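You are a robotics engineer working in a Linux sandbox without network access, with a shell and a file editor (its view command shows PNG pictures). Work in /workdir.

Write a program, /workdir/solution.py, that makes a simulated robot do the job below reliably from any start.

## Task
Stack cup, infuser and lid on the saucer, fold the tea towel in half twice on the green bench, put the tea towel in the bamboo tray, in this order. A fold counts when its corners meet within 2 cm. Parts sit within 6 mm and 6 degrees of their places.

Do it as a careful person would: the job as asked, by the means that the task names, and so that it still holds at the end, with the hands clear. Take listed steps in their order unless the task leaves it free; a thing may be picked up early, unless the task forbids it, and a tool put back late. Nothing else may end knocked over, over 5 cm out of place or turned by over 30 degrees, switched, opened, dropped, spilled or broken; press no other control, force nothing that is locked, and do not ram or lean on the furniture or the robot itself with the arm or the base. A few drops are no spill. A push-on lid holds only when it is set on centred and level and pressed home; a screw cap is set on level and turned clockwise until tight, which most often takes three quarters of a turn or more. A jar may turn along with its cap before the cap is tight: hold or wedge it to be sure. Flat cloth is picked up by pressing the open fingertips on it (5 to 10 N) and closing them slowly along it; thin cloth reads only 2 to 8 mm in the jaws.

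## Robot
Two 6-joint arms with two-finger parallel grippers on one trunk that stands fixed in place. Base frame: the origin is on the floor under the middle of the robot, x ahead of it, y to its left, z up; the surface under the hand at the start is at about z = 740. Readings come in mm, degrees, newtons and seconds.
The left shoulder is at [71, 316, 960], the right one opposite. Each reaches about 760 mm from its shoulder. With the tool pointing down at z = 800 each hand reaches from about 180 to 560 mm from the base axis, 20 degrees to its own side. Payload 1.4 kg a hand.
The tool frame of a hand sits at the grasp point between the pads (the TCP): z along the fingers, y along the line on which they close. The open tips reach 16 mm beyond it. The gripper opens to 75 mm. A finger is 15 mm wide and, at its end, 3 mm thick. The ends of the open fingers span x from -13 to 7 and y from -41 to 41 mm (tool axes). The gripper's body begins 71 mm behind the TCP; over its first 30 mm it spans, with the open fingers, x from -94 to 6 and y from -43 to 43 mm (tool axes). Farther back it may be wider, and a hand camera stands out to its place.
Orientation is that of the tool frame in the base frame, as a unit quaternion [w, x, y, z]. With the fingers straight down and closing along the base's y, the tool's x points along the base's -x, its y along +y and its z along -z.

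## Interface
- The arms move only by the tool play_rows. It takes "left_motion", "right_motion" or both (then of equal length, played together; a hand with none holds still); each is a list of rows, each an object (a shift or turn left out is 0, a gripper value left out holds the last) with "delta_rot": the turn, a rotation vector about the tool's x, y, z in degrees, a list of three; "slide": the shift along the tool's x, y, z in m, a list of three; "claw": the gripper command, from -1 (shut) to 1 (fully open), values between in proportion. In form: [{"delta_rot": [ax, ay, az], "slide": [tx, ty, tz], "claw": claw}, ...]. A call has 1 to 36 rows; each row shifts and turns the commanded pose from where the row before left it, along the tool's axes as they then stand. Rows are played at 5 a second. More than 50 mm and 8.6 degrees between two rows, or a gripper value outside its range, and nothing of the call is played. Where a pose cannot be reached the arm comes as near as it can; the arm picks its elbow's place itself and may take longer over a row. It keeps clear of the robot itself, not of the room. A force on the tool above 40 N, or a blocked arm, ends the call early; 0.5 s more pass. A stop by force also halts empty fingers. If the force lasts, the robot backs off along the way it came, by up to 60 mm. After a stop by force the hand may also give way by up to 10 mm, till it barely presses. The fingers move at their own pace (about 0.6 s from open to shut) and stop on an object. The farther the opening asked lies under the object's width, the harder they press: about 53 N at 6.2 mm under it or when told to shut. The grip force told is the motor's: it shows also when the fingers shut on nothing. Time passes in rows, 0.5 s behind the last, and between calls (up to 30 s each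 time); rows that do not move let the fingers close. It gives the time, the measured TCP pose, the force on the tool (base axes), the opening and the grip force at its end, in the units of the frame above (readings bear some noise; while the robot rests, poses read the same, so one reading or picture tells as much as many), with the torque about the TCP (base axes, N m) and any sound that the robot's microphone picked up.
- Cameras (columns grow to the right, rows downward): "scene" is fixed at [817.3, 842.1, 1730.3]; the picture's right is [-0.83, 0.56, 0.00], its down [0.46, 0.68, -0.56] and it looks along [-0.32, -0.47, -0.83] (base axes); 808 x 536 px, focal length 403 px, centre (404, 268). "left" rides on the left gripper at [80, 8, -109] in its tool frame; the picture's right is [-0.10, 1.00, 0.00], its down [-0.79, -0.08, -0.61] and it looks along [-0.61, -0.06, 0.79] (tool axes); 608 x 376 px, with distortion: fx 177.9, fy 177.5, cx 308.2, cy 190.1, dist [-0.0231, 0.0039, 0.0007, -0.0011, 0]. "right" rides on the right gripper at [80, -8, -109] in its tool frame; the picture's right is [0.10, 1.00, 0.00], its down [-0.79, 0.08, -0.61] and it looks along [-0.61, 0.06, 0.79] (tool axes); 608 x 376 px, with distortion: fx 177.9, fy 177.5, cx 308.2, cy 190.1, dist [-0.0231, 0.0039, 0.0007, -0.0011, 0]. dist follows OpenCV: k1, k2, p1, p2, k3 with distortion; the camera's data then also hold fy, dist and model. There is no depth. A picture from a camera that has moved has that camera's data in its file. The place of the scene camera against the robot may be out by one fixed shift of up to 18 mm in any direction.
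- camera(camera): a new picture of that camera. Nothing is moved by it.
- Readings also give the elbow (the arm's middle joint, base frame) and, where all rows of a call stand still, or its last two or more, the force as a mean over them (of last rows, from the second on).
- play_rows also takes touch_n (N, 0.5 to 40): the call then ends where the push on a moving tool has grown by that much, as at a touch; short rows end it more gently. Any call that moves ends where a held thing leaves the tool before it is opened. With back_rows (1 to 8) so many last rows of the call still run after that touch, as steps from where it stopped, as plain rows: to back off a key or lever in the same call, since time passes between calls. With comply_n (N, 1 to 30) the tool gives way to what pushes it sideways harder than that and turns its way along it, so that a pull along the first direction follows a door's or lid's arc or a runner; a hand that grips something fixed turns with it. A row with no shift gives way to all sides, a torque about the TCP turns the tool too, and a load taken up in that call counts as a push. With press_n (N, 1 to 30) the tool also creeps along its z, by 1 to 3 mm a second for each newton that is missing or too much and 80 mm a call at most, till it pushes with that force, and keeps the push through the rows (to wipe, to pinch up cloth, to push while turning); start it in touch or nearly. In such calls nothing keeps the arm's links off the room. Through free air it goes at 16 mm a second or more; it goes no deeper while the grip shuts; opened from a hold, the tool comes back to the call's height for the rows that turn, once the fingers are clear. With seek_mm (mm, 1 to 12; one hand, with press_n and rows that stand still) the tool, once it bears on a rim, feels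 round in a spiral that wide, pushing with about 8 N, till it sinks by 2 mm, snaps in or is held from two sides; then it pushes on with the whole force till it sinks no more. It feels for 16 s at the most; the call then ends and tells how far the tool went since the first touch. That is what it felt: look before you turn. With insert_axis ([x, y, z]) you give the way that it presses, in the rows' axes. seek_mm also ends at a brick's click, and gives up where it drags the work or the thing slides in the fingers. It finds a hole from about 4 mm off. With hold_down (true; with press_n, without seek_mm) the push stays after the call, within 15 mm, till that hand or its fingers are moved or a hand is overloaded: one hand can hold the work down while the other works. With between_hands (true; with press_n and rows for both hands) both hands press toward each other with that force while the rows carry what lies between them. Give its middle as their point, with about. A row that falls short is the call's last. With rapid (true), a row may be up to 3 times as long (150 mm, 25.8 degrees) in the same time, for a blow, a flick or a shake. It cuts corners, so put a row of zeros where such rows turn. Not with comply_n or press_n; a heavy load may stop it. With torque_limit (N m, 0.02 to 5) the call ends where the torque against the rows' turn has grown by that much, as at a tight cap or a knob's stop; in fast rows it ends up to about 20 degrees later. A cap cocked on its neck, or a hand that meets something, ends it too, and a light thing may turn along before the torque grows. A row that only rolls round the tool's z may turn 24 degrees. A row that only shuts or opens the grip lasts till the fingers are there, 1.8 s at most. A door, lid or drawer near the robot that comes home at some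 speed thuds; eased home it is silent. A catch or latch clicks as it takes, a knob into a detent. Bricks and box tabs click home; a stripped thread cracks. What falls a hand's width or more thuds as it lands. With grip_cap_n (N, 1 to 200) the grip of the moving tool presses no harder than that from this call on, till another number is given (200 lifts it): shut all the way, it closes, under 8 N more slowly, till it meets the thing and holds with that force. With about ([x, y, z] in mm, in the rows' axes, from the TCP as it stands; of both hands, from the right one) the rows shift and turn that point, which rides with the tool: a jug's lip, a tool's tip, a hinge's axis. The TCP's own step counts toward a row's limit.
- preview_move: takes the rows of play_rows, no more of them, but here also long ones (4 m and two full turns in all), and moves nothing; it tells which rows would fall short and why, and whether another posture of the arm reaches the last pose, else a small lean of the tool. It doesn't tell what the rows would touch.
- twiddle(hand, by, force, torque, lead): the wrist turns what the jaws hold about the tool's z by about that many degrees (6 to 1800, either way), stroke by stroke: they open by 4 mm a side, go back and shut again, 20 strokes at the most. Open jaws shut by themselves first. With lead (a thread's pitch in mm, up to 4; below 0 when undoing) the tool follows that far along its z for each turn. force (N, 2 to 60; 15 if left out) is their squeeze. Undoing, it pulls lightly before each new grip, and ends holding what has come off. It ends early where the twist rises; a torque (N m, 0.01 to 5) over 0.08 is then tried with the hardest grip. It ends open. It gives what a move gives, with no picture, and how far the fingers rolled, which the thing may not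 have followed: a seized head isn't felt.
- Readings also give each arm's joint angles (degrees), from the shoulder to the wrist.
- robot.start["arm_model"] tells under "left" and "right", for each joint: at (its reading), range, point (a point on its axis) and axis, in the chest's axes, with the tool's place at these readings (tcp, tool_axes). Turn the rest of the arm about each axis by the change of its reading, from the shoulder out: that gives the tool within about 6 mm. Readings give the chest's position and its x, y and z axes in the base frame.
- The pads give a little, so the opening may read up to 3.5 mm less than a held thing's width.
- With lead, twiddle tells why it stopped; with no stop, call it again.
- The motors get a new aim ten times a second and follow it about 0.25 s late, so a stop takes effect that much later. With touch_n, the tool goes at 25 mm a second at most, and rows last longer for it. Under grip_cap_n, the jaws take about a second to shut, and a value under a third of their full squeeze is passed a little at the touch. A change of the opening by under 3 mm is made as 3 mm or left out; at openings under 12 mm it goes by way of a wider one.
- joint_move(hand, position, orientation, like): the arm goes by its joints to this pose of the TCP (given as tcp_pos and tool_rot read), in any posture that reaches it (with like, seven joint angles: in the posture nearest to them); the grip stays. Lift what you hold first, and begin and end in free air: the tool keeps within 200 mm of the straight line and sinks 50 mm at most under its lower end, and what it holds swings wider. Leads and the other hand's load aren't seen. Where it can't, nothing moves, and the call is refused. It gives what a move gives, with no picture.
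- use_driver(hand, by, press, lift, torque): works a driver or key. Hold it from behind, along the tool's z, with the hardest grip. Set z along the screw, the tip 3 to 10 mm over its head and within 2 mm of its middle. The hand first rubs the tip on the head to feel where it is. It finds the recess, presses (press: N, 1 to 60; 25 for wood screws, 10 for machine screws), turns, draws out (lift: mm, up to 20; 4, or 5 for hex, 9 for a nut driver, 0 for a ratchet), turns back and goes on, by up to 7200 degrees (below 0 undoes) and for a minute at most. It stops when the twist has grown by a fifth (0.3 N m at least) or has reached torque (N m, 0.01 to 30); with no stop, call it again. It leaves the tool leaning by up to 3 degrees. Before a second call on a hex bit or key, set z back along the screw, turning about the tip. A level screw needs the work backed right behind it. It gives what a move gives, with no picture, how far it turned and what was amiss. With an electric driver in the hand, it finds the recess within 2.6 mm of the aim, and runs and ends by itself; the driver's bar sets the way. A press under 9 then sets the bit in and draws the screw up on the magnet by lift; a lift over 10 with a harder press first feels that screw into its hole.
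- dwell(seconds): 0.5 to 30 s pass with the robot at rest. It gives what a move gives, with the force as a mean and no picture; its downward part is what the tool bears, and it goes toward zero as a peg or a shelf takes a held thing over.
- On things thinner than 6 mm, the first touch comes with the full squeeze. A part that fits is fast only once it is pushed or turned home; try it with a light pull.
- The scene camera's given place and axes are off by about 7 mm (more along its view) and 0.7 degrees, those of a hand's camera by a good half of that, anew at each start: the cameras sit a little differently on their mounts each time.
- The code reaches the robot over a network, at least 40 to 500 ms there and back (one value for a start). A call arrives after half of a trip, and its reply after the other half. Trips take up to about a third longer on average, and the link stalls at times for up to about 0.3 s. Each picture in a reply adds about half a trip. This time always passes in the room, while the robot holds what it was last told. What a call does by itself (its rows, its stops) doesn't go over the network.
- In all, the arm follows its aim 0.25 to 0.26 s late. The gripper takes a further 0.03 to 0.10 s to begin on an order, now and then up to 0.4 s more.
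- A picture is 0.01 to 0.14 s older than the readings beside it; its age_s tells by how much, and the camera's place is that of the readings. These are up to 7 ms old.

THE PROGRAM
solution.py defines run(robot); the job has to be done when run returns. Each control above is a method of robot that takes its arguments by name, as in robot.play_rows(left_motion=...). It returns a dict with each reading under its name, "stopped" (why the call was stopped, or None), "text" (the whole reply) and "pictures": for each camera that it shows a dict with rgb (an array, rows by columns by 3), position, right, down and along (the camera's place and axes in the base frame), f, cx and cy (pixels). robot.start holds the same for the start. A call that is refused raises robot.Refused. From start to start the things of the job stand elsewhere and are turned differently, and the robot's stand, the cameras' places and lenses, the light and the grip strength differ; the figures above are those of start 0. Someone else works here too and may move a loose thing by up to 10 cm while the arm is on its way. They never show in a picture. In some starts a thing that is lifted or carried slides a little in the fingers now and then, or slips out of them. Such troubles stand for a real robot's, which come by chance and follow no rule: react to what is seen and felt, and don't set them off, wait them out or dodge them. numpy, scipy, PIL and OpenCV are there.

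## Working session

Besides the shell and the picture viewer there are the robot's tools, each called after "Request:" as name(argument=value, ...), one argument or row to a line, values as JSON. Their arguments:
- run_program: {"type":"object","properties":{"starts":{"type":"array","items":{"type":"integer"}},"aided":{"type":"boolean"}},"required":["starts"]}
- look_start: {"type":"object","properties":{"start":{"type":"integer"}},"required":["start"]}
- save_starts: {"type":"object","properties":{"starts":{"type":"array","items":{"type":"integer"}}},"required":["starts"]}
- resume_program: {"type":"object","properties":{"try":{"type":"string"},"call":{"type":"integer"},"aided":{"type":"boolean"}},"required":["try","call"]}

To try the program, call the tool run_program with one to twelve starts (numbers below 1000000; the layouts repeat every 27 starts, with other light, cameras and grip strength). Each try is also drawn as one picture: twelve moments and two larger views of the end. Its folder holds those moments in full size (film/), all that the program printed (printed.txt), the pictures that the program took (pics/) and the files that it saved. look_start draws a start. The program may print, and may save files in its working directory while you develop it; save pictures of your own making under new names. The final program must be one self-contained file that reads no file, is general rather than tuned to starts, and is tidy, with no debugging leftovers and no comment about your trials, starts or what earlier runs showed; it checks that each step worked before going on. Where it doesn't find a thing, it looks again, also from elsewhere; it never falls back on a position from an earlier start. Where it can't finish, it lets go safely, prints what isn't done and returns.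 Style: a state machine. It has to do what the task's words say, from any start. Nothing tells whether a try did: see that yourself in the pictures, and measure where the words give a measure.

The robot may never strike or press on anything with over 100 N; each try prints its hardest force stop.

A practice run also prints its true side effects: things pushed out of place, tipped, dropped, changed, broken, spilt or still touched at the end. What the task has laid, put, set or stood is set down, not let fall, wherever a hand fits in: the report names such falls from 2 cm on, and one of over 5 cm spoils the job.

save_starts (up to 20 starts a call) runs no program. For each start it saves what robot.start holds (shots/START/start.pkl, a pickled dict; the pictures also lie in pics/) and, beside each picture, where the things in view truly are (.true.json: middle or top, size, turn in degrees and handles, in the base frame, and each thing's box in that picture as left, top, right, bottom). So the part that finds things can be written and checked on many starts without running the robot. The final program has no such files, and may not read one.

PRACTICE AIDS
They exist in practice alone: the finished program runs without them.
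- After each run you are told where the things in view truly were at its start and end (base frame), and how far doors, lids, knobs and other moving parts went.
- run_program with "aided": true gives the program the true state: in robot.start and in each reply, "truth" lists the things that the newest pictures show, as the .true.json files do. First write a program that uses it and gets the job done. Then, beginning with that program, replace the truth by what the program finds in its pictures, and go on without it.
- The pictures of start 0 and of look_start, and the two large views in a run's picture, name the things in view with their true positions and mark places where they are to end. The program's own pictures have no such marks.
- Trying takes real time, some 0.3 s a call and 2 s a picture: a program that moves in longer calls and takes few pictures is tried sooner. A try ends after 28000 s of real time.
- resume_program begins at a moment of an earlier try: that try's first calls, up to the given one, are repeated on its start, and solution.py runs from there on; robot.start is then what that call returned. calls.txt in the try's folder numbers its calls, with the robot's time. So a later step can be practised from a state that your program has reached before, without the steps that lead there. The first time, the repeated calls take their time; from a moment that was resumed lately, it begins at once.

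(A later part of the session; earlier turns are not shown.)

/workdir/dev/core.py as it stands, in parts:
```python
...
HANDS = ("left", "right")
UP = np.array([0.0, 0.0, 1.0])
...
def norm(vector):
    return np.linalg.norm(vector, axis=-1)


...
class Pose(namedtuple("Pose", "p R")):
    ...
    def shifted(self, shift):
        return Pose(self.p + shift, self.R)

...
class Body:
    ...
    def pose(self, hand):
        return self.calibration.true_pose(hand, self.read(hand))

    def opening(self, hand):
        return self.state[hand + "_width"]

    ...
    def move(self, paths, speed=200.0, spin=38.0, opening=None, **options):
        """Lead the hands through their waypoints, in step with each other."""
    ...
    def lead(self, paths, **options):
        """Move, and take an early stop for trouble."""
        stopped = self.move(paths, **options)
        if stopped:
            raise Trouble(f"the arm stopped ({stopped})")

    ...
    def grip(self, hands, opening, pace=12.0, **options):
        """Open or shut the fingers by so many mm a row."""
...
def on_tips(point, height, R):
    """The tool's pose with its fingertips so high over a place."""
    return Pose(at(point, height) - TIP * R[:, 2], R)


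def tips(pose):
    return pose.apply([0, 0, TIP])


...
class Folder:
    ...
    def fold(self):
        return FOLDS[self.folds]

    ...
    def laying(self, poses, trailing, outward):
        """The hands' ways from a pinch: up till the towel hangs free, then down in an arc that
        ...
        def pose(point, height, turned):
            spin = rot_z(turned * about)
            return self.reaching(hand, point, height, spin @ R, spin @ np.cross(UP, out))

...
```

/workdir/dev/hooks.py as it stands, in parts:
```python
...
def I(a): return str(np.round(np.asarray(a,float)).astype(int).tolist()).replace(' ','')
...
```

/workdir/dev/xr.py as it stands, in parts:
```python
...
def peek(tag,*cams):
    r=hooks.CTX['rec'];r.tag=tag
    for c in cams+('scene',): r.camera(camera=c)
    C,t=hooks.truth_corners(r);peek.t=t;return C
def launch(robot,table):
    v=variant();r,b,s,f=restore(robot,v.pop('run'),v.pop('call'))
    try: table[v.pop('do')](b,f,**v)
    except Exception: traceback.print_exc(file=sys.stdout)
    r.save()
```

```bash
cd /workdir; cat src/f_stack.py; cat src/d_outlines.py
```

```text
# ---------------------------------------------------------------------------- stacking

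Grip = namedtuple("Grip", "radius depth opening release widths")
GRIPS = {CUP: Grip(34.0, 22.0, 30.0, 17.0, (0.8, 11.0)),
         INFUSER: Grip(0.0, 9.0, 67.0, 11.0, (51.0, 66.0)),
         LID: Grip(0.0, 14.5, 45.0, 19.0, (10.0, 20.0))}
FINGERTIP = np.array([[7.0, 0, TIP], [-8.0, 0, TIP]])
HOVER = 60.0
BORNE_OUT = 0.5
SWINGS = (0, 15, -15, 30, -30, 50, -50, 70, -70, 90, -90)


def grip_pose(part, yaw, tilt, side):
    """The tool's pose on a part that stands at the origin: on its middle, or on its rim."""
    grip, R = GRIPS[part], pointing_down(yaw, tilt)
    lowest = (FINGERTIP @ R.T)[:, 2].min()
    middle = R @ [-1.5 - 0.15 * grip.depth, 0, TIP - 0.5 * grip.depth]
    return Pose(np.r_[side * grip.radius * R[:2, 1] - middle[:2],
                      part.height - grip.depth - lowest], R)


class Stacker:
    """Finds the parts of the tea set and sets them on each other with the left hand."""

    hand = "left"

    def __init__(self, body):
        self.body = body
        self.where = {}
        self.handle = 0.0
        self.stacked = 1
        self.held = self.taken_at = None

    @property
    def part(self):
        return STACK[self.stacked]

    @property
    def base(self):
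        return STACK[self.stacked - 1]

    def blocks(self, *but):
        """The parts as things to keep clear of."""
        blocks = [Block(pose.p, 0.0, part.radius, pose.p[2] + part.height)
                  for part, pose in self.where.items() if part not in but]
        if CUP in self.where and CUP not in but:
            cup = self.where[CUP].p
            blocks.append(Block(cup + 50 * towards(self.handle), 0.0, 17.0, cup[2] + 62))
        return blocks

    def find_all(self, pictures):
        """Find the stack so far and the loose parts."""
        plan = Plan(self.body.calibration.bench.p, BENCH_HALF - 15, 5.0)
        places = plan.xy.reshape(-1, 2)
        for part in (SAUCER, CUP, LID, INFUSER):
            if part in STACK[1:self.stacked]:
                pose = upright(at(self.where[SAUCER].p, part.seat))
            else:
                pose, likeness = part.search(pictures, places)
                if likeness < 0.35:
                    raise Trouble(f"the {part.name} is not to be seen")
                pose = part.fit(pictures, pose, 8, 1, 0.1)[0]
                places = places[norm(places - pose.p[:2]) > part.radius + 20]
            self.where[part] = pose
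            part.hide(pictures, pose)
            if part is CUP and self.stacked == 1:
                self.handle = find_handle(pictures, pose)

    def measure(self, part, picture, sideways, upward, tilt=1.0):
        """Fit a standing part near where it was, past the others. Returns the pose found."""
        was, eye = self.where[part], picture.pose.p
        for other, pose in self.where.items():
            aside = norm(pose.p[:2] - was.p[:2]) > 25
            if norm(pose.p - eye) < norm(was.p - eye) if aside else other.seat > part.seat:
                other.hide([picture], pose)
        pose, share = part.fit([picture], was, sideways, upward, tilt)
        note("measure", part.name, share, pose.p - was.p, slant(pose))
        if share < BORNE_OUT:
            raise Trouble(f"the {part.name} is not where it was")
        self.where[part] = upright(pose.p)
        return pose

    def strain(self, tool, rise, opening):
        """How awkward it is to take a pose and to rise from it; infinite where it can't be done."""
        poses = [tool, tool.shifted(rise * UP)]
        if not all(in_reach(self.hand, pose, 3.0) for pose in poses):
            return np.inf
        others = self.blocks(self.part, *STACK[:self.stacked])
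        room = min(room_for(self.hand, tool, opening, others) + 4, room_for(
            self.hand, tool, opening, self.blocks(self.part) + [BENCH_BLOCK], fingers=False))
        if room < 5:
            return np.inf
        stretch = max(inverse(self.hand, pose)[1] for pose in poses)
        q = inverse(self.hand, tool)[0]
        return 2 * max(0, 30 - room) + max(0, stretch + 35) + 0.1 * (abs(q[4] - 90) + abs(q[5]))

    def ways_to_seat(self, held):
        """Poses of the part in its seat, turned so that the hand gets there; the best first."""
        seat = self.where[self.base].p + (self.part.seat - self.base.seat) * UP
        yaw = bearing(self.hand, seat) - heading(held.inverse().R[:, 1]) + 90
        poses = [Pose(seat, rot_z(yaw + more)) for more in SWINGS]
        ways = [(self.strain(pose @ held.inverse(), self.part.entry + 30, GRIPS[self.part].opening),
                 pose) for pose in poses]
        return sorted(ways, key=lambda way: way[0])

    def choose_grip(self):
        """The tool's pose on the part with which both taking it and seating it come easiest."""
        part, foot = self.part, self.where[self.part]
        choices = []
        for tilt in range(0, 67, 3):
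            for side in (1, -1) if part is CUP else (0,):
                seating = self.ways_to_seat(grip_pose(part, 0, tilt, side).inverse())[0][0]
                for more in SWINGS if np.isfinite(seating) else ():
                    yaw = bearing(self.hand, foot.p) + more
                    if part is not CUP or abs(wrap(yaw + 90 * side - self.handle)) > 65:
                        grip = grip_pose(part, yaw, tilt, side)
                        taking = self.strain(foot @ grip, HOVER, GRIPS[part].opening)
                        choices.append((taking + seating + 0.6 * tilt, grip, (tilt, more, side)))
        choices.sort(key=lambda choice: choice[0])
        for strain, grip, what in choices[:12]:
            tool = foot @ grip
            if np.isfinite(strain) and self.body.can({self.hand: swing(
                    self.hand, self.body.pose(self.hand), tool.shifted(HOVER * UP), 20, 8) + [tool]}):
                note("grip", part.name, what, strain)
                return grip
        raise Trouble(f"the {part.name} is out of reach")

    def take(self):
        """Grip the next part and lift it a little."""
        body, hand, part = self.body, self.hand, self.part
        grip, tool = GRIPS[part], self.choose_grip()

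        def over(height):
            return (self.where[part] @ tool).shifted(height * UP)

        body.travel({hand: over(HOVER)}, self.blocks(), grip.opening)
        self.measure(part, body.look(hand), 18, 5)
        body.lead({hand: [over(grip.depth + 10)]}, speed=80)
        self.measure(part, body.look(hand), 6, 3)
        body.settle({hand: over(grip.depth + 5)})
        body.lead({hand: [over(2)]}, speed=40)
        self.measure(part, body.look(hand), 4, 3)
        body.settle({hand: over(0)}, 1.0, 3)
        note("at grip", body.pose(hand).p - over(0).p)
        body.grip([hand], 0, 6.0)
        self.taken_at = self.where[part]
        self.held = body.pose(hand).inverse() @ self.taken_at
        note("closed", body.opening(hand), body.pose(hand).p - over(0).p)
        self.check_grip()
        stacked = norm(self.taken_at.p[:2] - self.where[self.base].p[:2]) < 25
        body.lead({hand: [body.pose(hand).shifted((25 + stacked * part.entry) * UP)]}, speed=60)
        self.see_held()

    def check_grip(self):
        low, high = GRIPS[self.part].widths
        if not low < self.body.opening(self.hand) < high:
            raise Trouble(f"the {self.part.name} is not in the grip")

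    def see_held(self):
        """Measure how the part sits in the hand, in which it may have slid or swung."""
        self.check_grip()
        picture = self.body.look(self.hand)
        tool, pad = self.body.pose(self.hand), upright([0, 0, TIP - 6])
        fits = []
        for angle in (0, 4, -4, 8, -8, 14, -14):
            swung = tool @ Pose(pad.p, rot_y(angle)) @ pad.inverse() @ self.held
            pose, share = self.part.fit([picture], swung, 5, 8, 4)
            fits.append((share - 0.004 * abs(angle), pose))
        share, pose = max(fits, key=lambda fit: fit[0])
        note("held", self.part.name, share, (tool @ self.held).twist_to(pose), slant(pose))
        if share < 0.8 * BORNE_OUT:
            raise Trouble(f"the {self.part.name} has shifted in the grip")
        self.held, self.where[self.part] = tool.inverse() @ pose, pose
        return picture

    def carrying(self, goal, height):
        """The part's poses on its way to a goal: level at this height, then up beside the goal."""
        start = self.body.pose(self.hand) @ self.held
        way = goal.p[:2] - start.p[:2]
        share = np.clip(1 - (self.part.radius + SAUCER.radius) / (norm(way) + 1e-6), 0, 1)
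        beside, top = start.p[:2] + share * way, max(height, goal.p[2] - BENCH_Z)
        low = [at(start.p, height), at(beside, height)] if share else []
        corners = np.array([start.p, *low, at(beside, top), at(goal.p, top), goal.p])
        along = np.r_[0, np.cumsum(norm(np.diff(corners, axis=0)) + 1e-3)]
        marks = np.unique(np.r_[along, np.linspace(0, along[-1], 14)])[1:]
        spin = start.twist_to(goal)[3:]
        return [Pose(np.array([np.interp(mark, along, column) for column in corners.T]),
                     turn(spin * mark / along[-1]) @ start.R) for mark in marks]

    def carry(self, goals):
        """Bring the part to the first of these poses it can reach, no higher than it has to."""
        hand, part, others = self.hand, self.part, self.blocks(self.part)
        skirt = rings((65 if part is CUP else part.radius, 0), (0, 0), step=6)
        for goal in goals:
            for height in (25, 45, 75, 95, 115):
                feet = self.carrying(goal, height)
                path = [foot @ self.held.inverse() for foot in feet]
                load = np.vstack([np.c_[foot.apply(skirt), np.zeros(len(skirt))] for foot in feet])
                if (all(block.gaps(load).min() > 7 for block in others)
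                        and all(in_reach(hand, pose, 0.0) for pose in path)
                        and min(room_for(hand, pose, self.body.opening(hand), others)
                                for pose in path) > 5 and self.body.can({hand: path})):
                    note("carry", height)
                    self.body.lead({hand: path}, speed=130, spin=30)
                    return goal
        raise Trouble(f"no free way for the {part.name}")

    def seat(self):
        """Carry the held part to the stack, line it up, lower it and let go."""
        body, hand, part, base = self.body, self.hand, self.part, self.base
        ways = [pose.shifted((part.entry + 22) * UP)
                for strain, pose in self.ways_to_seat(self.held)[:5] if np.isfinite(strain)]
        turned = self.carry(ways).R

        def over(height):
            foot = self.where[base].p + (part.seat - base.seat + height) * UP
            return Pose(foot, turned) @ self.held.inverse()

        self.measure(base, self.see_held(), 12, 4)
        for _ in range(4):
            body.lead({hand: [over(part.entry + 5)]}, speed=50)
            body.settle({hand: over(part.entry + 5)}, 1.0, 2)
            self.measure(base, self.see_held(), 4, 2)
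            off = over(part.entry + 5).p - body.pose(hand).p
            note("off", off)
            if norm(off[:2]) < 1.2:
                break
        for height in (*np.linspace(part.entry, 1, 2 + int(part.entry / 20)), -2.5):
            body.move({hand: [over(height)]}, speed=30)
            note("down", body.pose(hand).p - over(0).p, body.state[hand + "_wrist_force"])
        self.see_held()
        note("before release", self.where[part].p - self.where[base].p)
        self.let_go()
        self.stacked += 1

    def let_go(self):
        """Open the fingers and draw them up and clear."""
        body, hand, part = self.body, self.hand, self.part
        foot = body.pose(hand) @ self.held
        self.where[part], self.held = upright(foot.p), None
        if part is CUP:
            self.handle += heading(foot.R[:, 0])
        body.grip([hand], body.opening(hand) + GRIPS[part].release, 5.0)
        body.move({hand: [body.pose(hand).shifted(50 * UP)]}, speed=60)

    def put_back(self):
        """Set the held part down where it was taken, or else where it is, and let go."""
        body, hand = self.body, self.hand
        if (body.pose(hand) @ self.held).p[2] > self.taken_at.p[2] + 10:
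            try:
                self.carry([self.taken_at.shifted(22 * UP)])
            except Trouble as trouble:
                print(trouble)
            drop = (body.pose(hand) @ self.held).p[2] - BENCH_Z + 3
            body.move({hand: [body.pose(hand).shifted(-drop * UP)]}, speed=25, touch_n=8)
        self.let_go()

    def sits_well(self):
        """Whether the topmost part sits level, centred and fully down."""
        part, picture = self.base, self.body.look(self.hand)
        pose = self.measure(part, picture, 8, 6, 6)
        off = pose.p - self.measure(SAUCER, picture, 8, 4).p - part.seat * UP
        note("SEATED", part.name, off, slant(pose))
        return norm(off[:2]) < 4.5 and off[2] < 3.5 and slant(pose) < 4.5

    def follow_stack(self, pictures):
        """Find the saucer anew, and with it what stands on it."""
        for part in STACK[self.stacked:]:
            part.hide(pictures, self.where[part])
        places = Plan(self.where[SAUCER].p, (130, 130), 4.0).xy.reshape(-1, 2)
        pose, likeness = SAUCER.search(pictures, places)
        if likeness < 0.3:
            raise Trouble("the saucer is not to be seen")
        pose = SAUCER.fit(pictures, pose, 8, 1, 0.1)[0]
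        for part in STACK[:self.stacked]:
            self.where[part] = upright(at(pose.p, part.seat))


# ---------------------------------------------------------------------------- the towel and the tray

class Outline:
    """A flat thing with four corners: near right, far right, far left, near left."""

    def __init__(self, corners):
        self.corners = corners
        self.middle = corners.mean(0)
        self.depths = norm(corners[[1, 2]] - corners[[0, 3]])
        self.widths = norm(corners[[3, 2]] - corners[[0, 1]])
        self.ahead = unit(np.cross(corners[2] + corners[3] - corners[0] - corners[1], UP)
                          + corners[1] + corners[2] - corners[0] - corners[3])
        self.yaw = heading(self.ahead)

    @classmethod
    def find(cls, pictures, bench, colour, thickness, mark=None):
        """The largest patch of a colour on the bench, if need be near pixels of a second one."""
        plan = Plan(bench.p, BENCH_HALF - 4, 4.0)
        patch = plan.mean(pictures, colour, thickness / 2) > 0.5
        if mark:
            marks = cv2.blur(plan.mean(pictures, mark, thickness / 2), (13, 13))
            patch &= marks > 0.12
        patch = cv2.morphologyEx(patch.astype(np.uint8), cv2.MORPH_CLOSE, np.ones((3, 3)))
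        patch = cv2.morphologyEx(patch, cv2.MORPH_OPEN, np.ones((7, 7)))
        _, labels, stats, _ = cv2.connectedComponentsWithStats(patch)
        areas = stats[1:, cv2.CC_STAT_AREA] * plan.cell ** 2
        if not (areas > 8000).any():
            return None
        box = cv2.boxPoints(cv2.minAreaRect(
            plan.xy[labels == 1 + np.argmax(areas)].astype(np.float32)))
        order = np.argsort([wrap(heading(corner - box.mean(0))) for corner in box])
        corners = np.array([at(corner, 0) for corner in box[order]])
        turns = [cls(np.roll(corners, k, axis=0)) for k in range(4)]
        return min(turns, key=lambda turned: abs(turned.yaw)).fit(pictures, colour, thickness, 12)

    def fit(self, pictures, colour, thickness, spread):
        """The outline, with corners that may be off by about so much, refined on its edges."""
        steps = np.linspace(0.08, 0.92, 22)[:, None, None]
        shares = ((1 - steps) * np.eye(4) + steps * np.roll(np.eye(4), 1, axis=1)).reshape(-1, 4)
        sides = np.tile(np.roll(self.corners, -1, axis=0) - self.corners, (len(steps), 1))

        def moved(shifts):
            return self.corners + np.c_[shifts.reshape(4, 2), np.zeros(4)]

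        def rim(picture, shifts):
            points = shares @ moved(shifts)
            averted = np.cross(sides, picture.pose.p - points)[:, 2] > 0
            return points + thickness * averted[:, None] * UP

        def residuals(shifts):
            return np.concatenate([
                ((picture.project(rim(picture, shifts)[rows]) - pixels) * normal).sum(1)
                for picture, (rows, pixels, normal) in zip(pictures, found)])

        shifts = np.zeros(8)
        for reach, scale in ((8, 3.0), (5, 1.5), (3, 1.0)):
            found = [picture.edges(rim(picture, shifts), rim(picture, shifts) + unit(sides), reach,
                                   getattr(picture, colour)) for picture in pictures]
            if sum(len(edges[0]) for edges in found) < 15:
                break
            shifts = robust_fit(residuals, shifts, 0, np.eye(8) / spread ** 2, scale)[0]
        return Outline(moved(shifts))

    def point(self, ahead, left):
        """The point so far ahead of and to the left of the middle, by shares of the half sides."""
        weights = np.prod(1 + rectangle([ahead, left])[:, :2], axis=1) / 4
        return weights @ self.corners
```

```bash
cd /workdir; cat dev/xr.py dev/x1.py dev/rec.py; cat /tmp/vs.py /tmp/z.py /tmp/tx.py; cat runs/070_start17/notes.txt; python3 /tmp/l.py
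```

```text
"""Resume experiments: queue.txt lines = dict(run=..., call=..., do='function', ...)"""
import sys,pickle,glob;sys.path.insert(0,'/workdir/dev')
from core import *
import core,hooks,traceback
from rec import Rec
from hooks import I
def variant():
    import fcntl
    with open('/workdir/dev/queue.txt','r+') as f:
        fcntl.flock(f,fcntl.LOCK_EX);L=f.read().split('\n');f.seek(0);f.truncate();f.write('\n'.join(L[1:]))
    print('VARIANT',L[0]);return eval(L[0])
def restore(robot,run,call):
    S=pickle.load(open(f'/workdir/runs/{run}/states.pkl','rb'));x,P,chroma,objs=S[max(k for k in S if k<=call)]
    r=Rec(robot);b=r.body=Body.__new__(Body);b.robot=r;b.state=robot.start;b.chroma=chroma;r.log=[None]*call
    b.calibration=Calibration([0,0]);b.calibration.x=x;b.calibration.P=P
    s=Stacker(b);f=Folder(b,s);parts={('part',p.name):p for p in STACK}
    for o,a in zip((s,f),objs): vars(o).update({k:({parts.get(i,i):j for i,j in v.items()} if isinstance(v,dict) else v) for k,v in a.items()})
    hooks.CTX.update(rec=r,peek=['scene'],objects=[b,s,f]);return r,b,s,f
def peek(tag,*cams):
    r=hooks.CTX['rec'];r.tag=tag
    for c in cams+('scene',): r.camera(camera=c)
    C,t=hooks.truth_corners(r);peek.t=t;return C
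def launch(robot,table):
    v=variant();r,b,s,f=restore(robot,v.pop('run'),v.pop('call'))
    try: table[v.pop('do')](b,f,**v)
    except Exception: traceback.print_exc(file=sys.stdout)
    r.save()
from xr import *
def mis(b,f,C):
    if C is None: return '?'
    if f.folds==0: return f"near{I(C[0]-C[3])} far{I(C[1]-C[2])} z{I(C[:,2]-740)}"
    return f"outer{I(C[2]-C[3])} inner{I(C[1]-C[0])} gap {max(norm(a-c) for a in C for c in C):.0f} z{I(C[:,2]-740)}"
def nominal(b,f):
    P={}
    for h in HANDS:
        p=b.pose(h);P[h]=on_tips(tips(p),0,p.R)
    return P
def steps(b,f,cams=()):
    paths=f.laying(nominal(b,f))[1]
    for k in range(8):
        b.lead({h:[p[k]] for h,p in paths.items()},speed=120);C=peek(f's{k}',*cams);print(k,len(b.robot.log),[I(tips(b.pose(h))) for h in HANDS],[b.opening(h) for h in HANDS],mis(b,f,C),I(C[:,1-f.folds]))
    b.grip(HANDS,30 if f.folds else 45);print('open',mis(b,f,peek('open',*cams)))
    b.move({h:[b.pose(h).shifted(10*f.fold.way-45*b.pose(h).R[:,2])] for h in HANDS},speed=150);print('off',mis(b,f,peek('off',*cams)),peek.t['top_z'])
def lay(b,f,L=None,speed=120,trail=None,apart=None,extra=(),cams=(),top=True):
    if L: core.LAYING=L
    F=list(core.FOLDS);k=f.folds
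    if trail is not None: F[k]=F[k]._replace(trail=trail)
    if apart is not None: F[k]=F[k]._replace(apart=apart)
    core.FOLDS=F
    paths=f.laying(nominal(b,f))[1];n=len(paths['left'])
    for i,j in((0,3),(3,n-1),(n-1,n)):
        b.lead({h:p[i:j] for h,p in paths.items()},speed=speed);C=peek(f's{j}',*cams);print(j,len(b.robot.log),[I(tips(b.pose(h))) for h in HANDS],mis(b,f,C),I(C[:,1-f.folds]))
    for e in extra:
        b.lead({h:[b.pose(h).shifted(e*f.fold.way)] for h in HANDS},speed=speed);C=peek('extra');print('extra',mis(b,f,C),I(C[:,1-f.folds]))
    b.grip(HANDS,30 if f.folds else 45)
    b.move({h:[b.pose(h).shifted(10*f.fold.way-45*b.pose(h).R[:,2])] for h in HANDS},speed=150);print('off',mis(b,f,peek('off',*HANDS)),peek.t['top_z'])
def chain(b,f,back=0,steps=(),release=30):
    """lay with the end moved back, then steps (drag, height, lean left, lean right)"""
    P=nominal(b,f);paths=f.laying(P)[1];fold=f.fold;yaw=f.towel.yaw
    paths={h:p[:2]+[f.reaching(h,tips(q)-back*fold.way,tips(q)[2]-740,q.R,fold.axis)[1] for q in p[2:]] for h,p in paths.items()}
    b.lead({h:p[:3] for h,p in paths.items()},speed=120);b.lead({h:p[3:] for h,p in paths.items()},speed=120)
    C=peek('laid');print([I(tips(b.pose(h))) for h in HANDS],mis(b,f,C));T={h:tips(paths[h][-1]) for h in HANDS}
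    for d,z,*leans in steps:
        for share in(.15,1):
            G={h:f.reaching(h,T[h]+share*d*fold.way,z,turn(l*fold.axis)@rot_z(-yaw)@P[h].R,fold.axis) for h,l in zip(HANDS,leans)}
            st=b.move({h:[g[1]] for h,g in G.items()},speed=80)
        T={h:T[h]+d*fold.way for h in HANDS};C=peek('step')
        print((d,z,*leans),st or '',[round(g[0]) for g in G.values()],[I(tips(b.pose(h))) for h in HANDS],[b.opening(h) for h in HANDS],mis(b,f,C))
    b.grip(HANDS,release)
    b.move({h:[b.pose(h).shifted(10*f.fold.way-45*b.pose(h).R[:,2])] for h in HANDS},speed=150);print('off',mis(b,f,peek('off',*HANDS)),peek.t['top_z'])
def pinchx(b,f,W=48,F=7,pace=10,ino=35,ins=25,tilt=22,dx=0,wig=0):
    core.PRESS=F;C0=peek('before');o=f.towel;wd=o.widths.mean()
    P={'left':on_tips(o.point(0,1-2*ino/wd)+dx*o.ahead,0,pointing_down(o.yaw-90,tilt)),'right':on_tips(o.point(0,2*ins/wd-1)+dx*o.ahead,0,pointing_down(o.yaw+90,tilt))}
    b.move(direct(raised(P,30)),opening=W);pr=f.press(P);b.grip(HANDS,0,pace,**pr);C=peek('pinched',*HANDS)
    print('RESULT w',[b.opening(h) for h in HANDS],'moved bottom',I(((C-C0)@o.ahead)[:2]),'top',I(((C-C0)@o.ahead)[[3,2]]),'was',I((C0[[0,1]]-C0[[3,2]])@o.ahead))
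def pl(b,f,**k):
    pinchx(b,f,**k);paths=f.laying(nominal(b,f))[1]
    b.lead({h:p[:3] for h,p in paths.items()},speed=120);w=[b.opening(h) for h in HANDS];b.lead({h:p[3:-2] for h,p in paths.items()},speed=120);b.lead({h:p[-2:] for h,p in paths.items()},speed=70)
    b.grip(HANDS,26);b.move({h:[b.pose(h).shifted(10*f.fold.way-45*b.pose(h).R[:,2])] for h in HANDS},speed=150);print('off',w,mis(b,f,peek('off',*HANDS)),peek.t['top_z'])
def f1(b,f,bias=(0,0),trail=(12,8),apart=15,F=7,far='right',W=48,cams=(),same=0,low=None):
    core.PRESS=F;C0=peek('before');core.FOLDS=[core.FOLDS[0]._replace(trail=dict(zip(HANDS,trail)),apart=apart),core.FOLDS[1]]
    pin=f.pinch_choices()[far=='left'];P={h:f.pinch_pose(h,pin[h])[1].shifted(d*f.fold.way) for h,d in zip(HANDS,bias)}
    b.move(direct(raised(P,30)),opening=W);pr=f.press(P);M=[b.state[h+'_moment'][0] for h in HANDS];b.grip(HANDS,0,10,**pr);C=peek('pinched',*cams)
    print('M',M,'w',[b.opening(h) for h in HANDS],'moved',I((C-C0)[:,1]))
    paths=f.laying({h:on_tips(tips(b.pose(h)),0,P[h].R) for h in HANDS})[1]
    ln=lambda p:np.degrees(np.arcsin(p.R[1,2]))
    if same:
        for k in range(7):
            p,q=paths['left'][k],paths['right'][k];paths['left'][k]=on_tips(tips(p),tips(p)[2]-740,rot_x((ln(q)-ln(p))*1.1*same)@p.R)
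    print([[round(ln(p)) for p in paths[h]] for h in HANDS],b.can(paths))
    b.lead({h:p[:3] for h,p in paths.items()},speed=120);print('hang',mis(b,f,peek('hang',*cams)))
    b.lead({h:p[3:-2] for h,p in paths.items()},speed=120);b.lead({h:p[-2:] for h,p in paths.items()},speed=70)
    b.grip(HANDS,26);b.move({h:[b.pose(h).shifted(10*f.fold.way+45*UP)] for h in HANDS},speed=150);print('off',len(b.robot.log),mis(b,f,peek('off')),peek.t['top_z'])
def run(robot): launch(robot,globals())
"""Recorder proxy for experiments."""
import pickle,time,numpy as np
class Rec:
    def __init__(s,robot):
        s.r=robot;s.start=robot.start;s.Refused=robot.Refused;s.log=[];s.pics=[];s.last=robot.start;s.tag='';s.truth=robot.start.get('truth');s.t0=time.time();s.body=None;s.states={}
    def __getattr__(s,name):
        f=getattr(s.r,name)
        def g(**k):
            r=f(**k)
            if 'truth' in r: s.truth=r['truth']
            if 't' in r: s.last=r
            s.log.append((name,k,{a:b for a,b in r.items() if a!='pictures'},s.tag))
            if name=='camera':
                c=k['camera'];p=dict(r['pictures'][c]);p.update(cam=c,tag=s.tag,call=len(s.log),truth=r.get('truth'),state={a:b for a,b in s.last.items() if a not in('pictures','truth')})
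                if s.body is not None: p['x']=s.body.calibration.x.copy();p['P']=s.body.calibration.P.copy();p['chroma']=dict(s.body.chroma)
                s.pics.append(p)
            return r
        return g
    def things(s):
        t=s.truth;t=t['things'] if isinstance(t,dict) and 'things' in t else t
        return {x['name']:x for x in t}
    def show(s,tag,*hands):
        r=s.last;o=f"[{len(s.log)}] {tag} t={r['t']} real={time.time()-s.t0:.0f}"
        for h in hands: o+=f" | {h[0]} {s.body.pose(h).p.round(1)} F={r[h+'_wrist_force']} w={r[h+'_width']} g={r[h+'_grasp_force']}"
        print(o,r['stopped'] or '')
    def save(s): pickle.dump(s.states,open('states.pkl','wb'));pickle.dump({'log':s.log,'pics':s.pics,'start':s.start},open('data.pkl','wb'))
# vs RUNS calls cols : towel crops by call number (rectified top view for scene; flipped for hands)
import sys,glob;sys.path.insert(0,'/workdir/dev')
from tutil import *
ims=[]
for run,calls in zip(sys.argv[1].split(','),sys.argv[2].split('/')):
    d=pickle.load(open(sorted(glob.glob(f'/workdir/runs/{run}*/data.pkl'),key=len)[0],'rb'))
    for c in calls.split(','):
        cam=c[0] if c[0] in 'slr' else None;n=int(c.lstrip('slr'))
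        p=min([p for p in d['pics'] if cam is None or p['cam'][0]==cam],key=lambda p:abs(p['call']-n));im=np.clip(np.array(p['rgb'])*1.2,0,255).astype(np.uint8)
        if p['cam']=='scene':
            t=tr(p['truth']).get('tea towel') if p['truth'] else None;c=Picture(p,campose(p)).project(np.array([t['centre']]))[0].astype(int) if t else np.array([400,268])
            im=np.pad(im,((100,100),(100,100),(0,0)))[c[1]+35:c[1]+165,c[0]+10:c[0]+190];im=cv2.resize(im,(400,290),interpolation=cv2.INTER_CUBIC)
        else: im=np.ascontiguousarray(im[::-1,::-1][86:376,104:504])
        cv2.putText(im,f"{run} {p['cam'][0]}{p['call']} {p['tag']}",(5,14),0,.5,(255,255,0),1);ims.append(im)
grid(ims,int(sys.argv[3]))
# z RUN calls cols : zoomed hand crops around the fingertips
import sys,glob;sys.path.insert(0,'/workdir/dev')
from tutil import *
ims=[]
for run,calls in zip(sys.argv[1].split(','),sys.argv[2].split('/')):
    d=pickle.load(open(sorted(glob.glob(f'/workdir/runs/{run}*/data.pkl'),key=len)[0],'rb'))
    for c in calls.split(','):
        n=int(c[1:]);p=min([p for p in d['pics'] if p['cam'][0]==c[0]],key=lambda p:abs(p['call']-n));im=np.clip(np.array(p['rgb'])*1.3,0,255).astype(np.uint8)
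        im=cv2.resize(np.ascontiguousarray(im[::-1,::-1][150:280,210:390]),None,fx=2.2,fy=2.2,interpolation=cv2.INTER_CUBIC)
        cv2.putText(im,f"{run} {p['cam'][0]}{p['call']} {p['tag']}",(5,14),0,.5,(255,255,0),1);ims.append(im)
grid(ims,int(sys.argv[3]))
import sys,pickle,glob
d=pickle.load(open(sorted(glob.glob(f'/workdir/runs/{sys.argv[1]}*/data.pkl'),key=len)[0],'rb'))
for i,l in enumerate(d['log']):
    if l and (l[2].get('stopped') or 'short' in l[2]['text'] or 'out of reach' in l[2]['text']) or l and str(i+1) in sys.argv[2:]: print(i+1,l[0],l[3],l[2].get('stopped'),[x[:420] for x in l[2]['text'].split('\n') if 'short' in x or 'reach' in x or str(i+1) in sys.argv[2:]])
[10 7] towel [380,-3] yaw 1.5 d[310,310] w[460,458] || err [[-1,-4],[-1,-1],[-1,-1],[4,1]] top 752.0
[10 7] tray [396,-371] yaw -0.1 d[300,299] w[223,223]
[10 7] slide [77.1,0.0,0.0] 21
[18 17] pressed [-0.1,1.3,3.9] [-0.3,-0.3,1.7]
[19 19] slid [78.8,4.4,4.6] [78.1,-4.7,1.0]
[25 23] towel [455,-3] yaw 1.8 d[317,317] w[455,452] || err [[-2,-4],[0,3],[0,-2],[-2,-2]] top 743.0
[25 23] tray [396,-371] yaw 0.0 d[299,299] w[223,223]
[25 23] skew left 0 0
[25 23] skew right 0 0
[29 27] easing [0.6,0.0] [0.8,0.4,-0.0,2.2,5.4,8.7,10.9,10.9,10.9] [1.0,25.6,47.3,41.4,19.4,4.1,5.1,5.1,5.1]
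[32 27] towel [456,-2] yaw 1.6 d[315,316] w[453,459] || err [[0,1],[0,-1],[0,1],[-1,1]] top 743.0
[32 27] aim [333.8,-4.7,740.0] [579.4,0.9,740.0]
[38 36] pressed [0.2,0.7,4.3] [4.5,1.8,3.0]
[42 44] PINCHED [2.4,1.8] [-2.8,1.1] [462,-1] yaw 2.5 d[314,319] w[419,417] || err [[0,0],[-1,1],[3,-1],[0,2]] top 757.0
[44 44] easing [0.6,0.0] [0.8,0.4,0.1,2.3,5.5,8.8,11.0,11.0,11.0] [5.2,25.7,47.3,41.5,19.5,4.2,5.2,5.2,5.2]
[45 49] top [2.4,1.8]
[47 54] down [327.3,-105.1,746.7] [582.3,-99.0,747.7]
[54 60] towel [450,-5] yaw 1.4 d[321,329] w[230,227] || HALF [-9,-8,-4] [-13,8,-2] at [[294,109],[612,107]] top 755.0
[54 60] tray [397,-371] yaw -0.0 d[299,299] w[223,223]
[54 60] FOLDED [450,-5] yaw 1.4 d[321,329] w[230,227]  || HALF [-9,-8,-4] [-13,8,-2] at [[294,109],[612,107]] top 755.0
[54 60] skew left 0 0
[54 60] skew right 0 0
[57 65] easing [1.0,0.0] [-0.5,-0.3,-0.0,5.6,13.9,22.2,23.1,23.1,13.9] [0.5,0.3,0.0,5.6,13.9,22.2,23.1,23.1,18.5]
[60 65] towel [451,-4] yaw 1.5 d[324,332] w[228,227] || HALF [-9,-8,-4] [-13,8,-2] at [[294,109],[612,107]] top 755.0
[60 65] aim [449.7,74.6,740.0] [453.4,-92.5,740.0]
[65 72] pressed [-0.7,-0.3,2.3] [-0.7,-0.2,2.9]
[70 81] PINCHED [6.9,3.0] [2.4,2.3] [454,-3] yaw 1.0 d[290,292] w[210,232] || HALF [-11,-6,-4] [-9,5,-2] at [[319,108],[595,109]] top 766.0
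[71 81] easing [1.0,0.0] [-0.5,-0.2,0.1,5.6,13.9,22.2,23.1,23.1,13.9] [0.5,0.2,-0.1,5.5,13.8,22.1,23.0,23.0,18.4]
[72 86] top [2.4,2.7]
[74 90] down [459.8,70.8,749.9] [466.5,-88.1,747.6]
[81 97] towel [390,-8] yaw -0.8 d[160,174] w[223,248] || GAP 56.6 [[-29,-13,-3],[14,6,4],[24,7,-3],[-8,-1,2]] at [331,109,744] top 768.0
[81 97] tray [398,-372] yaw 0.0 d[299,299] w[223,224]
[81 97] FOLDED [390,-8] yaw -0.8 d[160,174] w[223,248]  || GAP 56.6 [[-29,-13,-3],[14,6,4],[24,7,-3],[-8,-1,2]] at [331,109,744] top 768.0
0 bench [595, 50] towel [421, 46] yaw -3 sau [477, 398] dy 544 cup [308, 425] inf [432, 558] lid [693, 327] L [174, 531, 1024] R [274, 15, 957]
1 bench [495, -50] towel [337, -51] yaw -2 sau [372, 409] dy 655 cup [217, 299] inf [336, 251] lid [661, 382] L [308, 245, 958] R [274, 5, 958]
2 bench [545, 50] towel [424, 60] yaw 0 sau [454, 390] dy 536 cup [258, 361] inf [590, 336] lid [391, 543] L [299, 361, 1032] R [271, 26, 958]
3 bench [545, 0] towel [471, 16] yaw 1 sau [475, 334] dy 530 cup [268, 405] inf [715, 350] lid [452, 471] L [351, 294, 978] R [272, -16, 958]
4 bench [545, -200] towel [385, -202] yaw 1 sau [438, 134] dy 530 cup [281, 247] inf [660, 63] lid [560, 215] L [310, 123, 1003] R [294, -157, 1003]
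5 bench [595, 50] towel [427, 63] yaw 4 sau [473, 415] dy 561 cup [319, 376] inf [652, 495] lid [688, 261] L [319, 369, 995] R [272, -7, 958]
6 bench [545, -50] towel [429, -54] yaw 0 sau [333, 410] dy 656 cup [327, 246] inf [656, 260] lid [629, 418] L [324, 224, 979] R [268, -55, 1001]
7 bench [545, 50] towel [452, 55] yaw 6 sau [441, 368] dy 514 cup [276, 360] inf [682, 299] lid [537, 513] L [178, 530, 994] R [273, -9, 958]
8 bench [545, -50] towel [397, -29] yaw -3 sau [486, 256] dy 502 cup [264, 371] inf [743, 234] lid [476, 386] L [374, 283, 957] R [322, -86, 958]
9 bench [495, 0] towel [351, 26] yaw -2 sau [403, 325] dy 521 cup [216, 439] inf [615, 293] lid [432, 503] L [321, 286, 1001] R [273, 7, 958]
10 bench [595, 0] towel [443, 15] yaw 3 sau [479, 338] dy 534 cup [338, 399] inf [713, 211] lid [514, 471] L [201, 518, 959] R [272, -20, 959]
11 bench [495, -50] towel [336, -19] yaw 0 sau [363, 295] dy 541 cup [215, 260] inf [627, 168] lid [457, 450] L [214, 510, 957] R [270, -44, 958]
12 bench [545, -100] towel [390, -106] yaw 0 sau [291, 284] dy 580 cup [503, 393] inf [667, 73] lid [657, 306] L [344, 194, 958] R [268, -54, 984]
13 bench [595, -50] towel [490, -47] yaw 6 sau [355, 435] dy 681 cup [320, 268] inf [667, 305] lid [548, 328] L [360, 251, 958] R [268, -55, 958]
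14 bench [595, 0] towel [417, 13] yaw -2 sau [454, 385] dy 581 cup [322, 310] inf [652, 352] lid [570, 512] L [283, 276, 990] R [273, 8, 959]
15 bench [495, -50] towel [341, -20] yaw 3 sau [374, 298] dy 544 cup [215, 325] inf [579, 139] lid [489, 474] L [324, 227, 988] R [270, -24, 959]
16 bench [595, 0] towel [507, -8] yaw 1 sau [516, 313] dy 509 cup [318, 414] inf [720, 327] lid [512, 450] L [307, 302, 1012] R [269, -48, 958]
17 bench [545, 0] towel [378, -2] yaw 1 sau [460, 343] dy 539 cup [242, 377] inf [599, 383] lid [731, 358] L [301, 255, 957] R [273, -22, 958]
18 bench [545, -100] towel [397, -107] yaw 2 sau [483, 215] dy 511 cup [241, 248] inf [700, 361] lid [716, 233] L [325, 224, 958] R [318, -99, 959]
19 bench [545, -50] towel [376, -58] yaw -2 sau [400, 442] dy 688 cup [330, 254] inf [613, 257] lid [542, 420] L [202, 517, 959] R [271, -26, 959]
20 bench [495, -50] towel [378, -41] yaw -3 sau [359, 265] dy 511 cup [213, 267] inf [640, 184] lid [363, 417] L [336, 204, 978] R [269, -47, 958]
21 bench [595, -100] towel [460, -94] yaw 0 sau [493, 241] dy 537 cup [328, 221] inf [675, 129] lid [557, 397] L [327, 223, 982] R [321, -94, 957]
22 bench [545, 0] towel [459, 31] yaw -14 sau [382, 490] dy 686 cup [291, 305] inf [534, 354] lid [660, 500] L [209, 614, 959] R [273, -1, 959]
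23 bench [645, -150] towel [510, -144] yaw 0 sau [557, 174] dy 520 cup [374, 231] inf [737, 51] lid [531, 325] L [261, 462, 957] R [348, -182, 958]
24 bench [595, -100] towel [445, -89] yaw 0 sau [469, 238] dy 534 cup [326, 282] inf [615, 227] lid [602, 385] L [236, 492, 957] R [317, -103, 958]
25 bench [545, -50] towel [387, -20] yaw 1 sau [457, 272] dy 518 cup [269, 379] inf [635, 170] lid [646, 341] L [317, 270, 1004] R [272, -32, 982]
26 bench [495, -100] towel [336, -109] yaw -1 sau [366, 341] dy 637 cup [212, 256] inf [593, 196] lid [615, 346] L [341, 268, 959] R [399, -301, 959]
```

```bash
cd /workdir; python3 /tmp/vs.py 070_start17 l52,r53,s54,l58,r59,l68,r69,s70,l79,r80,s81 4
```

```text
(no output)
```

View /tmp/a.png

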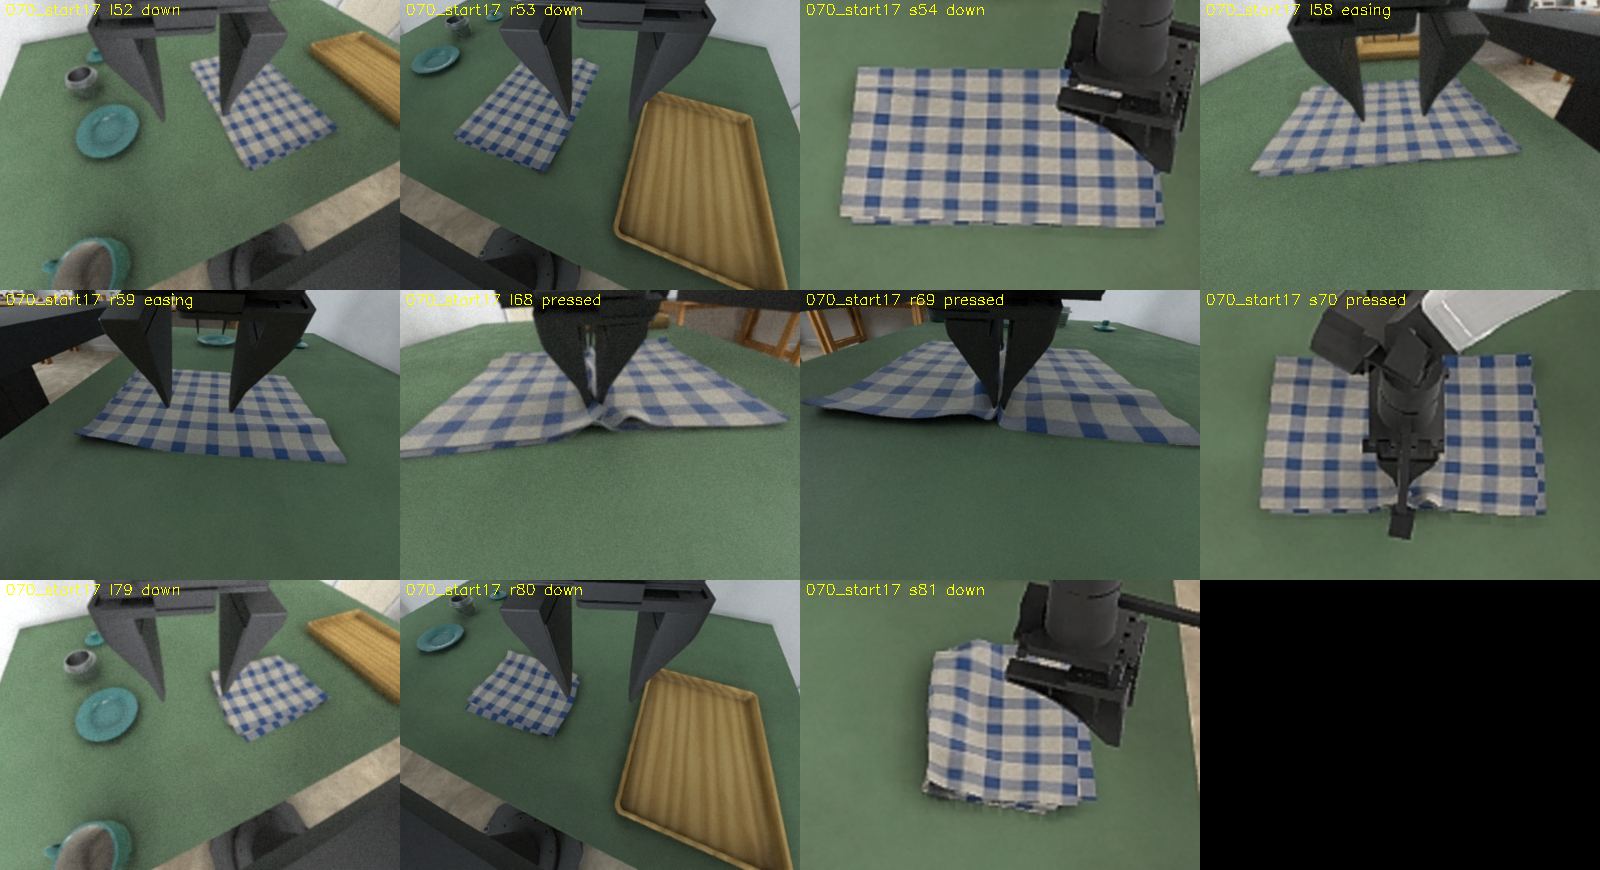

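```bash
cd /workdir; cat > dev/x1.py <<'EOF'
from xr import *
def mis(f,C):
    if C is None: return '?'
    if f.folds==0: return f"near{I(C[0]-C[3])} far{I(C[1]-C[2])}"
    return f"outer{I(C[2]-C[3])} inner{I(C[1]-C[0])} x{I(C[:,0]-C[3,0])} y{I(C[:,1]-C[3,1])} gap {max(norm(a-c) for a in C for c in C):.0f}"
def W(b): return [b.opening(h) for h in HANDS]
def steps(b,f,cams=()):
    f.grasps={h:on_tips(tips(b.pose(h)),0,b.pose(h).R) for h in HANDS};paths=f.laying(f.grasps,1,0)
    for k in range(9):
        b.lead({h:[p[k]] for h,p in paths.items()},speed=120);C=peek(f's{k}',*cams);print(k,len(b.robot.log),I(tips(b.pose('left'))),W(b),mis(f,C),I(C[:,2]-740))
    b.grip(HANDS,26);print('open',mis(f,peek('open',*cams)))
    b.move({h:[b.pose(h).shifted(6*f.fold.way+45*UP)] for h in HANDS},speed=150);print('off',mis(f,peek('off',*cams)),peek.t['top_z'])
def run(robot): launch(robot,globals())
EOF
printf "import sys;sys.path.insert(0,'/workdir/dev')\nfrom x1 import run\n" > solution.py
cat > dev/queue.txt <<'EOF'
dict(run='070_start17',call=70,do='steps',cams=('left',))
EOF
sed -n 64,72p runs/070_start17/calls.txt | cut -c1-150
```

```text
64 70.5 s play_rows
65 72.4 s play_rows
66 74.3 s play_rows
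67 81.0 s play_rows
68 81.3 s camera
69 81.6 s camera
70 82.0 s camera
71 82.4 s preview_move
72 85.8 s play_rows
```

Request:
resume_program(
  try="070_start17",
  call=70,
  aided=true,
)

```text
start 17: the program ran to its end; ended at 106 s after 33 calls; force stops 0; side effects: none; picture: runs/071_start17/film.png
truly, at the start (base frame, mm): saucer middle [460.0, 343.0, 748.0], turned -80.0 degrees; infuser cup middle [242.0, 377.0, 776.0], turned 62.0 degrees; steel infuser middle [599.0, 383.0, 769.0], turned 141.0 degrees; cup lid middle [731.0, 358.0, 755.0], turned 56.0 degrees; tea towel middle [378.0, -3.0, 741.0], its own corners [[230.0, -234.0, 741.0], [540.0, -228.0, 741.0], [529.0, 230.0, 741.0], [215.0, 221.0, 743.0]], 99% lying open; green bench top [545.0, 0.0, 740.0], turned -90.0 degrees; linen tray top [395.0, -370.0, 745.0], turned -90.0 degrees; bamboo tray middle [395.0, -370.0, 755.0], turned -90.0 degrees
truly, at the end (base frame, mm): saucer middle [460.0, 343.0, 748.0], turned -80.0 degrees; infuser cup middle [242.0, 377.0, 776.0], turned 62.0 degrees; steel infuser middle [599.0, 383.0, 769.0], turned 141.0 degrees; cup lid middle [731.0, 358.0, 755.0], turned 56.0 degrees; tea towel middle [403.0, -3.0, 746.0], its own corners [[306.0, 97.0, 742.0], [358.0, 114.0, 749.0], [363.0, 118.0, 741.0], [328.0, 105.0, 745.0]], 28% lying open; green bench top [545.0, 0.0, 740.0], turned -90.0 degrees; linen tray top [395.0, -370.0, 745.0], turned -90.0 degrees; bamboo tray middle [395.0, -370.0, 755.0], turned -90.0 degrees
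VARIANT dict(run='070_start17',call=70,do='steps',cams=('left',))
0 73 [452,72,787] [2.4, 2.7] outer[251,11,-2] inner[249,21,0] x[-12,237,251,0] y[-7,14,11,0] gap 264 [1,1,3,5]
1 76 [398,70,871] [2.4, 2.7] outer[74,8,-3] inner[61,12,0] x[-16,45,74,0] y[-7,5,8,0] gap 91 [1,1,1,4]
2 79 [263,71,910] [2.4, 2.7] outer[57,6,5] inner[29,13,32] x[0,29,57,0] y[-9,4,6,0] gap 66 [7,39,37,32]
3 82 [286,72,878] [2.4, 2.7] outer[46,6,0] inner[35,13,7] x[-17,18,46,0] y[-8,5,6,0] gap 65 [1,8,4,4]
4 85 [355,70,841] [2.4, 2.4] outer[40,8,-2] inner[50,15,6] x[-21,29,40,0] y[-10,5,8,0] gap 64 [2,8,1,3]
5 88 [394,71,792] [2.4, 2.4] outer[40,8,-4] inner[50,16,4] x[-21,29,40,0] y[-10,6,8,0] gap 64 [2,6,1,5]
6 91 [418,70,759] [2.4, 2.4] outer[36,10,-4] inner[47,18,4] x[-22,25,36,0] y[-10,8,10,0] gap 61 [2,6,1,5]
7 94 [434,70,751] [2.4, 2.7] outer[34,10,-5] inner[51,16,5] x[-22,29,34,0] y[-9,7,10,0] gap 59 [2,7,1,6]
8 97 [463,70,750] [2.4, 2.7] outer[33,15,-5] inner[49,22,6] x[-22,27,33,0] y[-10,12,15,0] gap 60 [2,8,1,6]
open outer[35,13,-4] inner[51,18,7] x[-21,30,35,0] y[-9,9,13,0] gap 60
off outer[35,13,-4] inner[52,17,7] x[-22,30,35,0] y[-8,9,13,0] gap 61 770.0
```

```bash
cd /workdir; python3 /tmp/vs.py 071 l72,l75,l78,l81,l84,l87,l90,l93,l96,l99,l102,s103 4
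```

```text
(no output)
```

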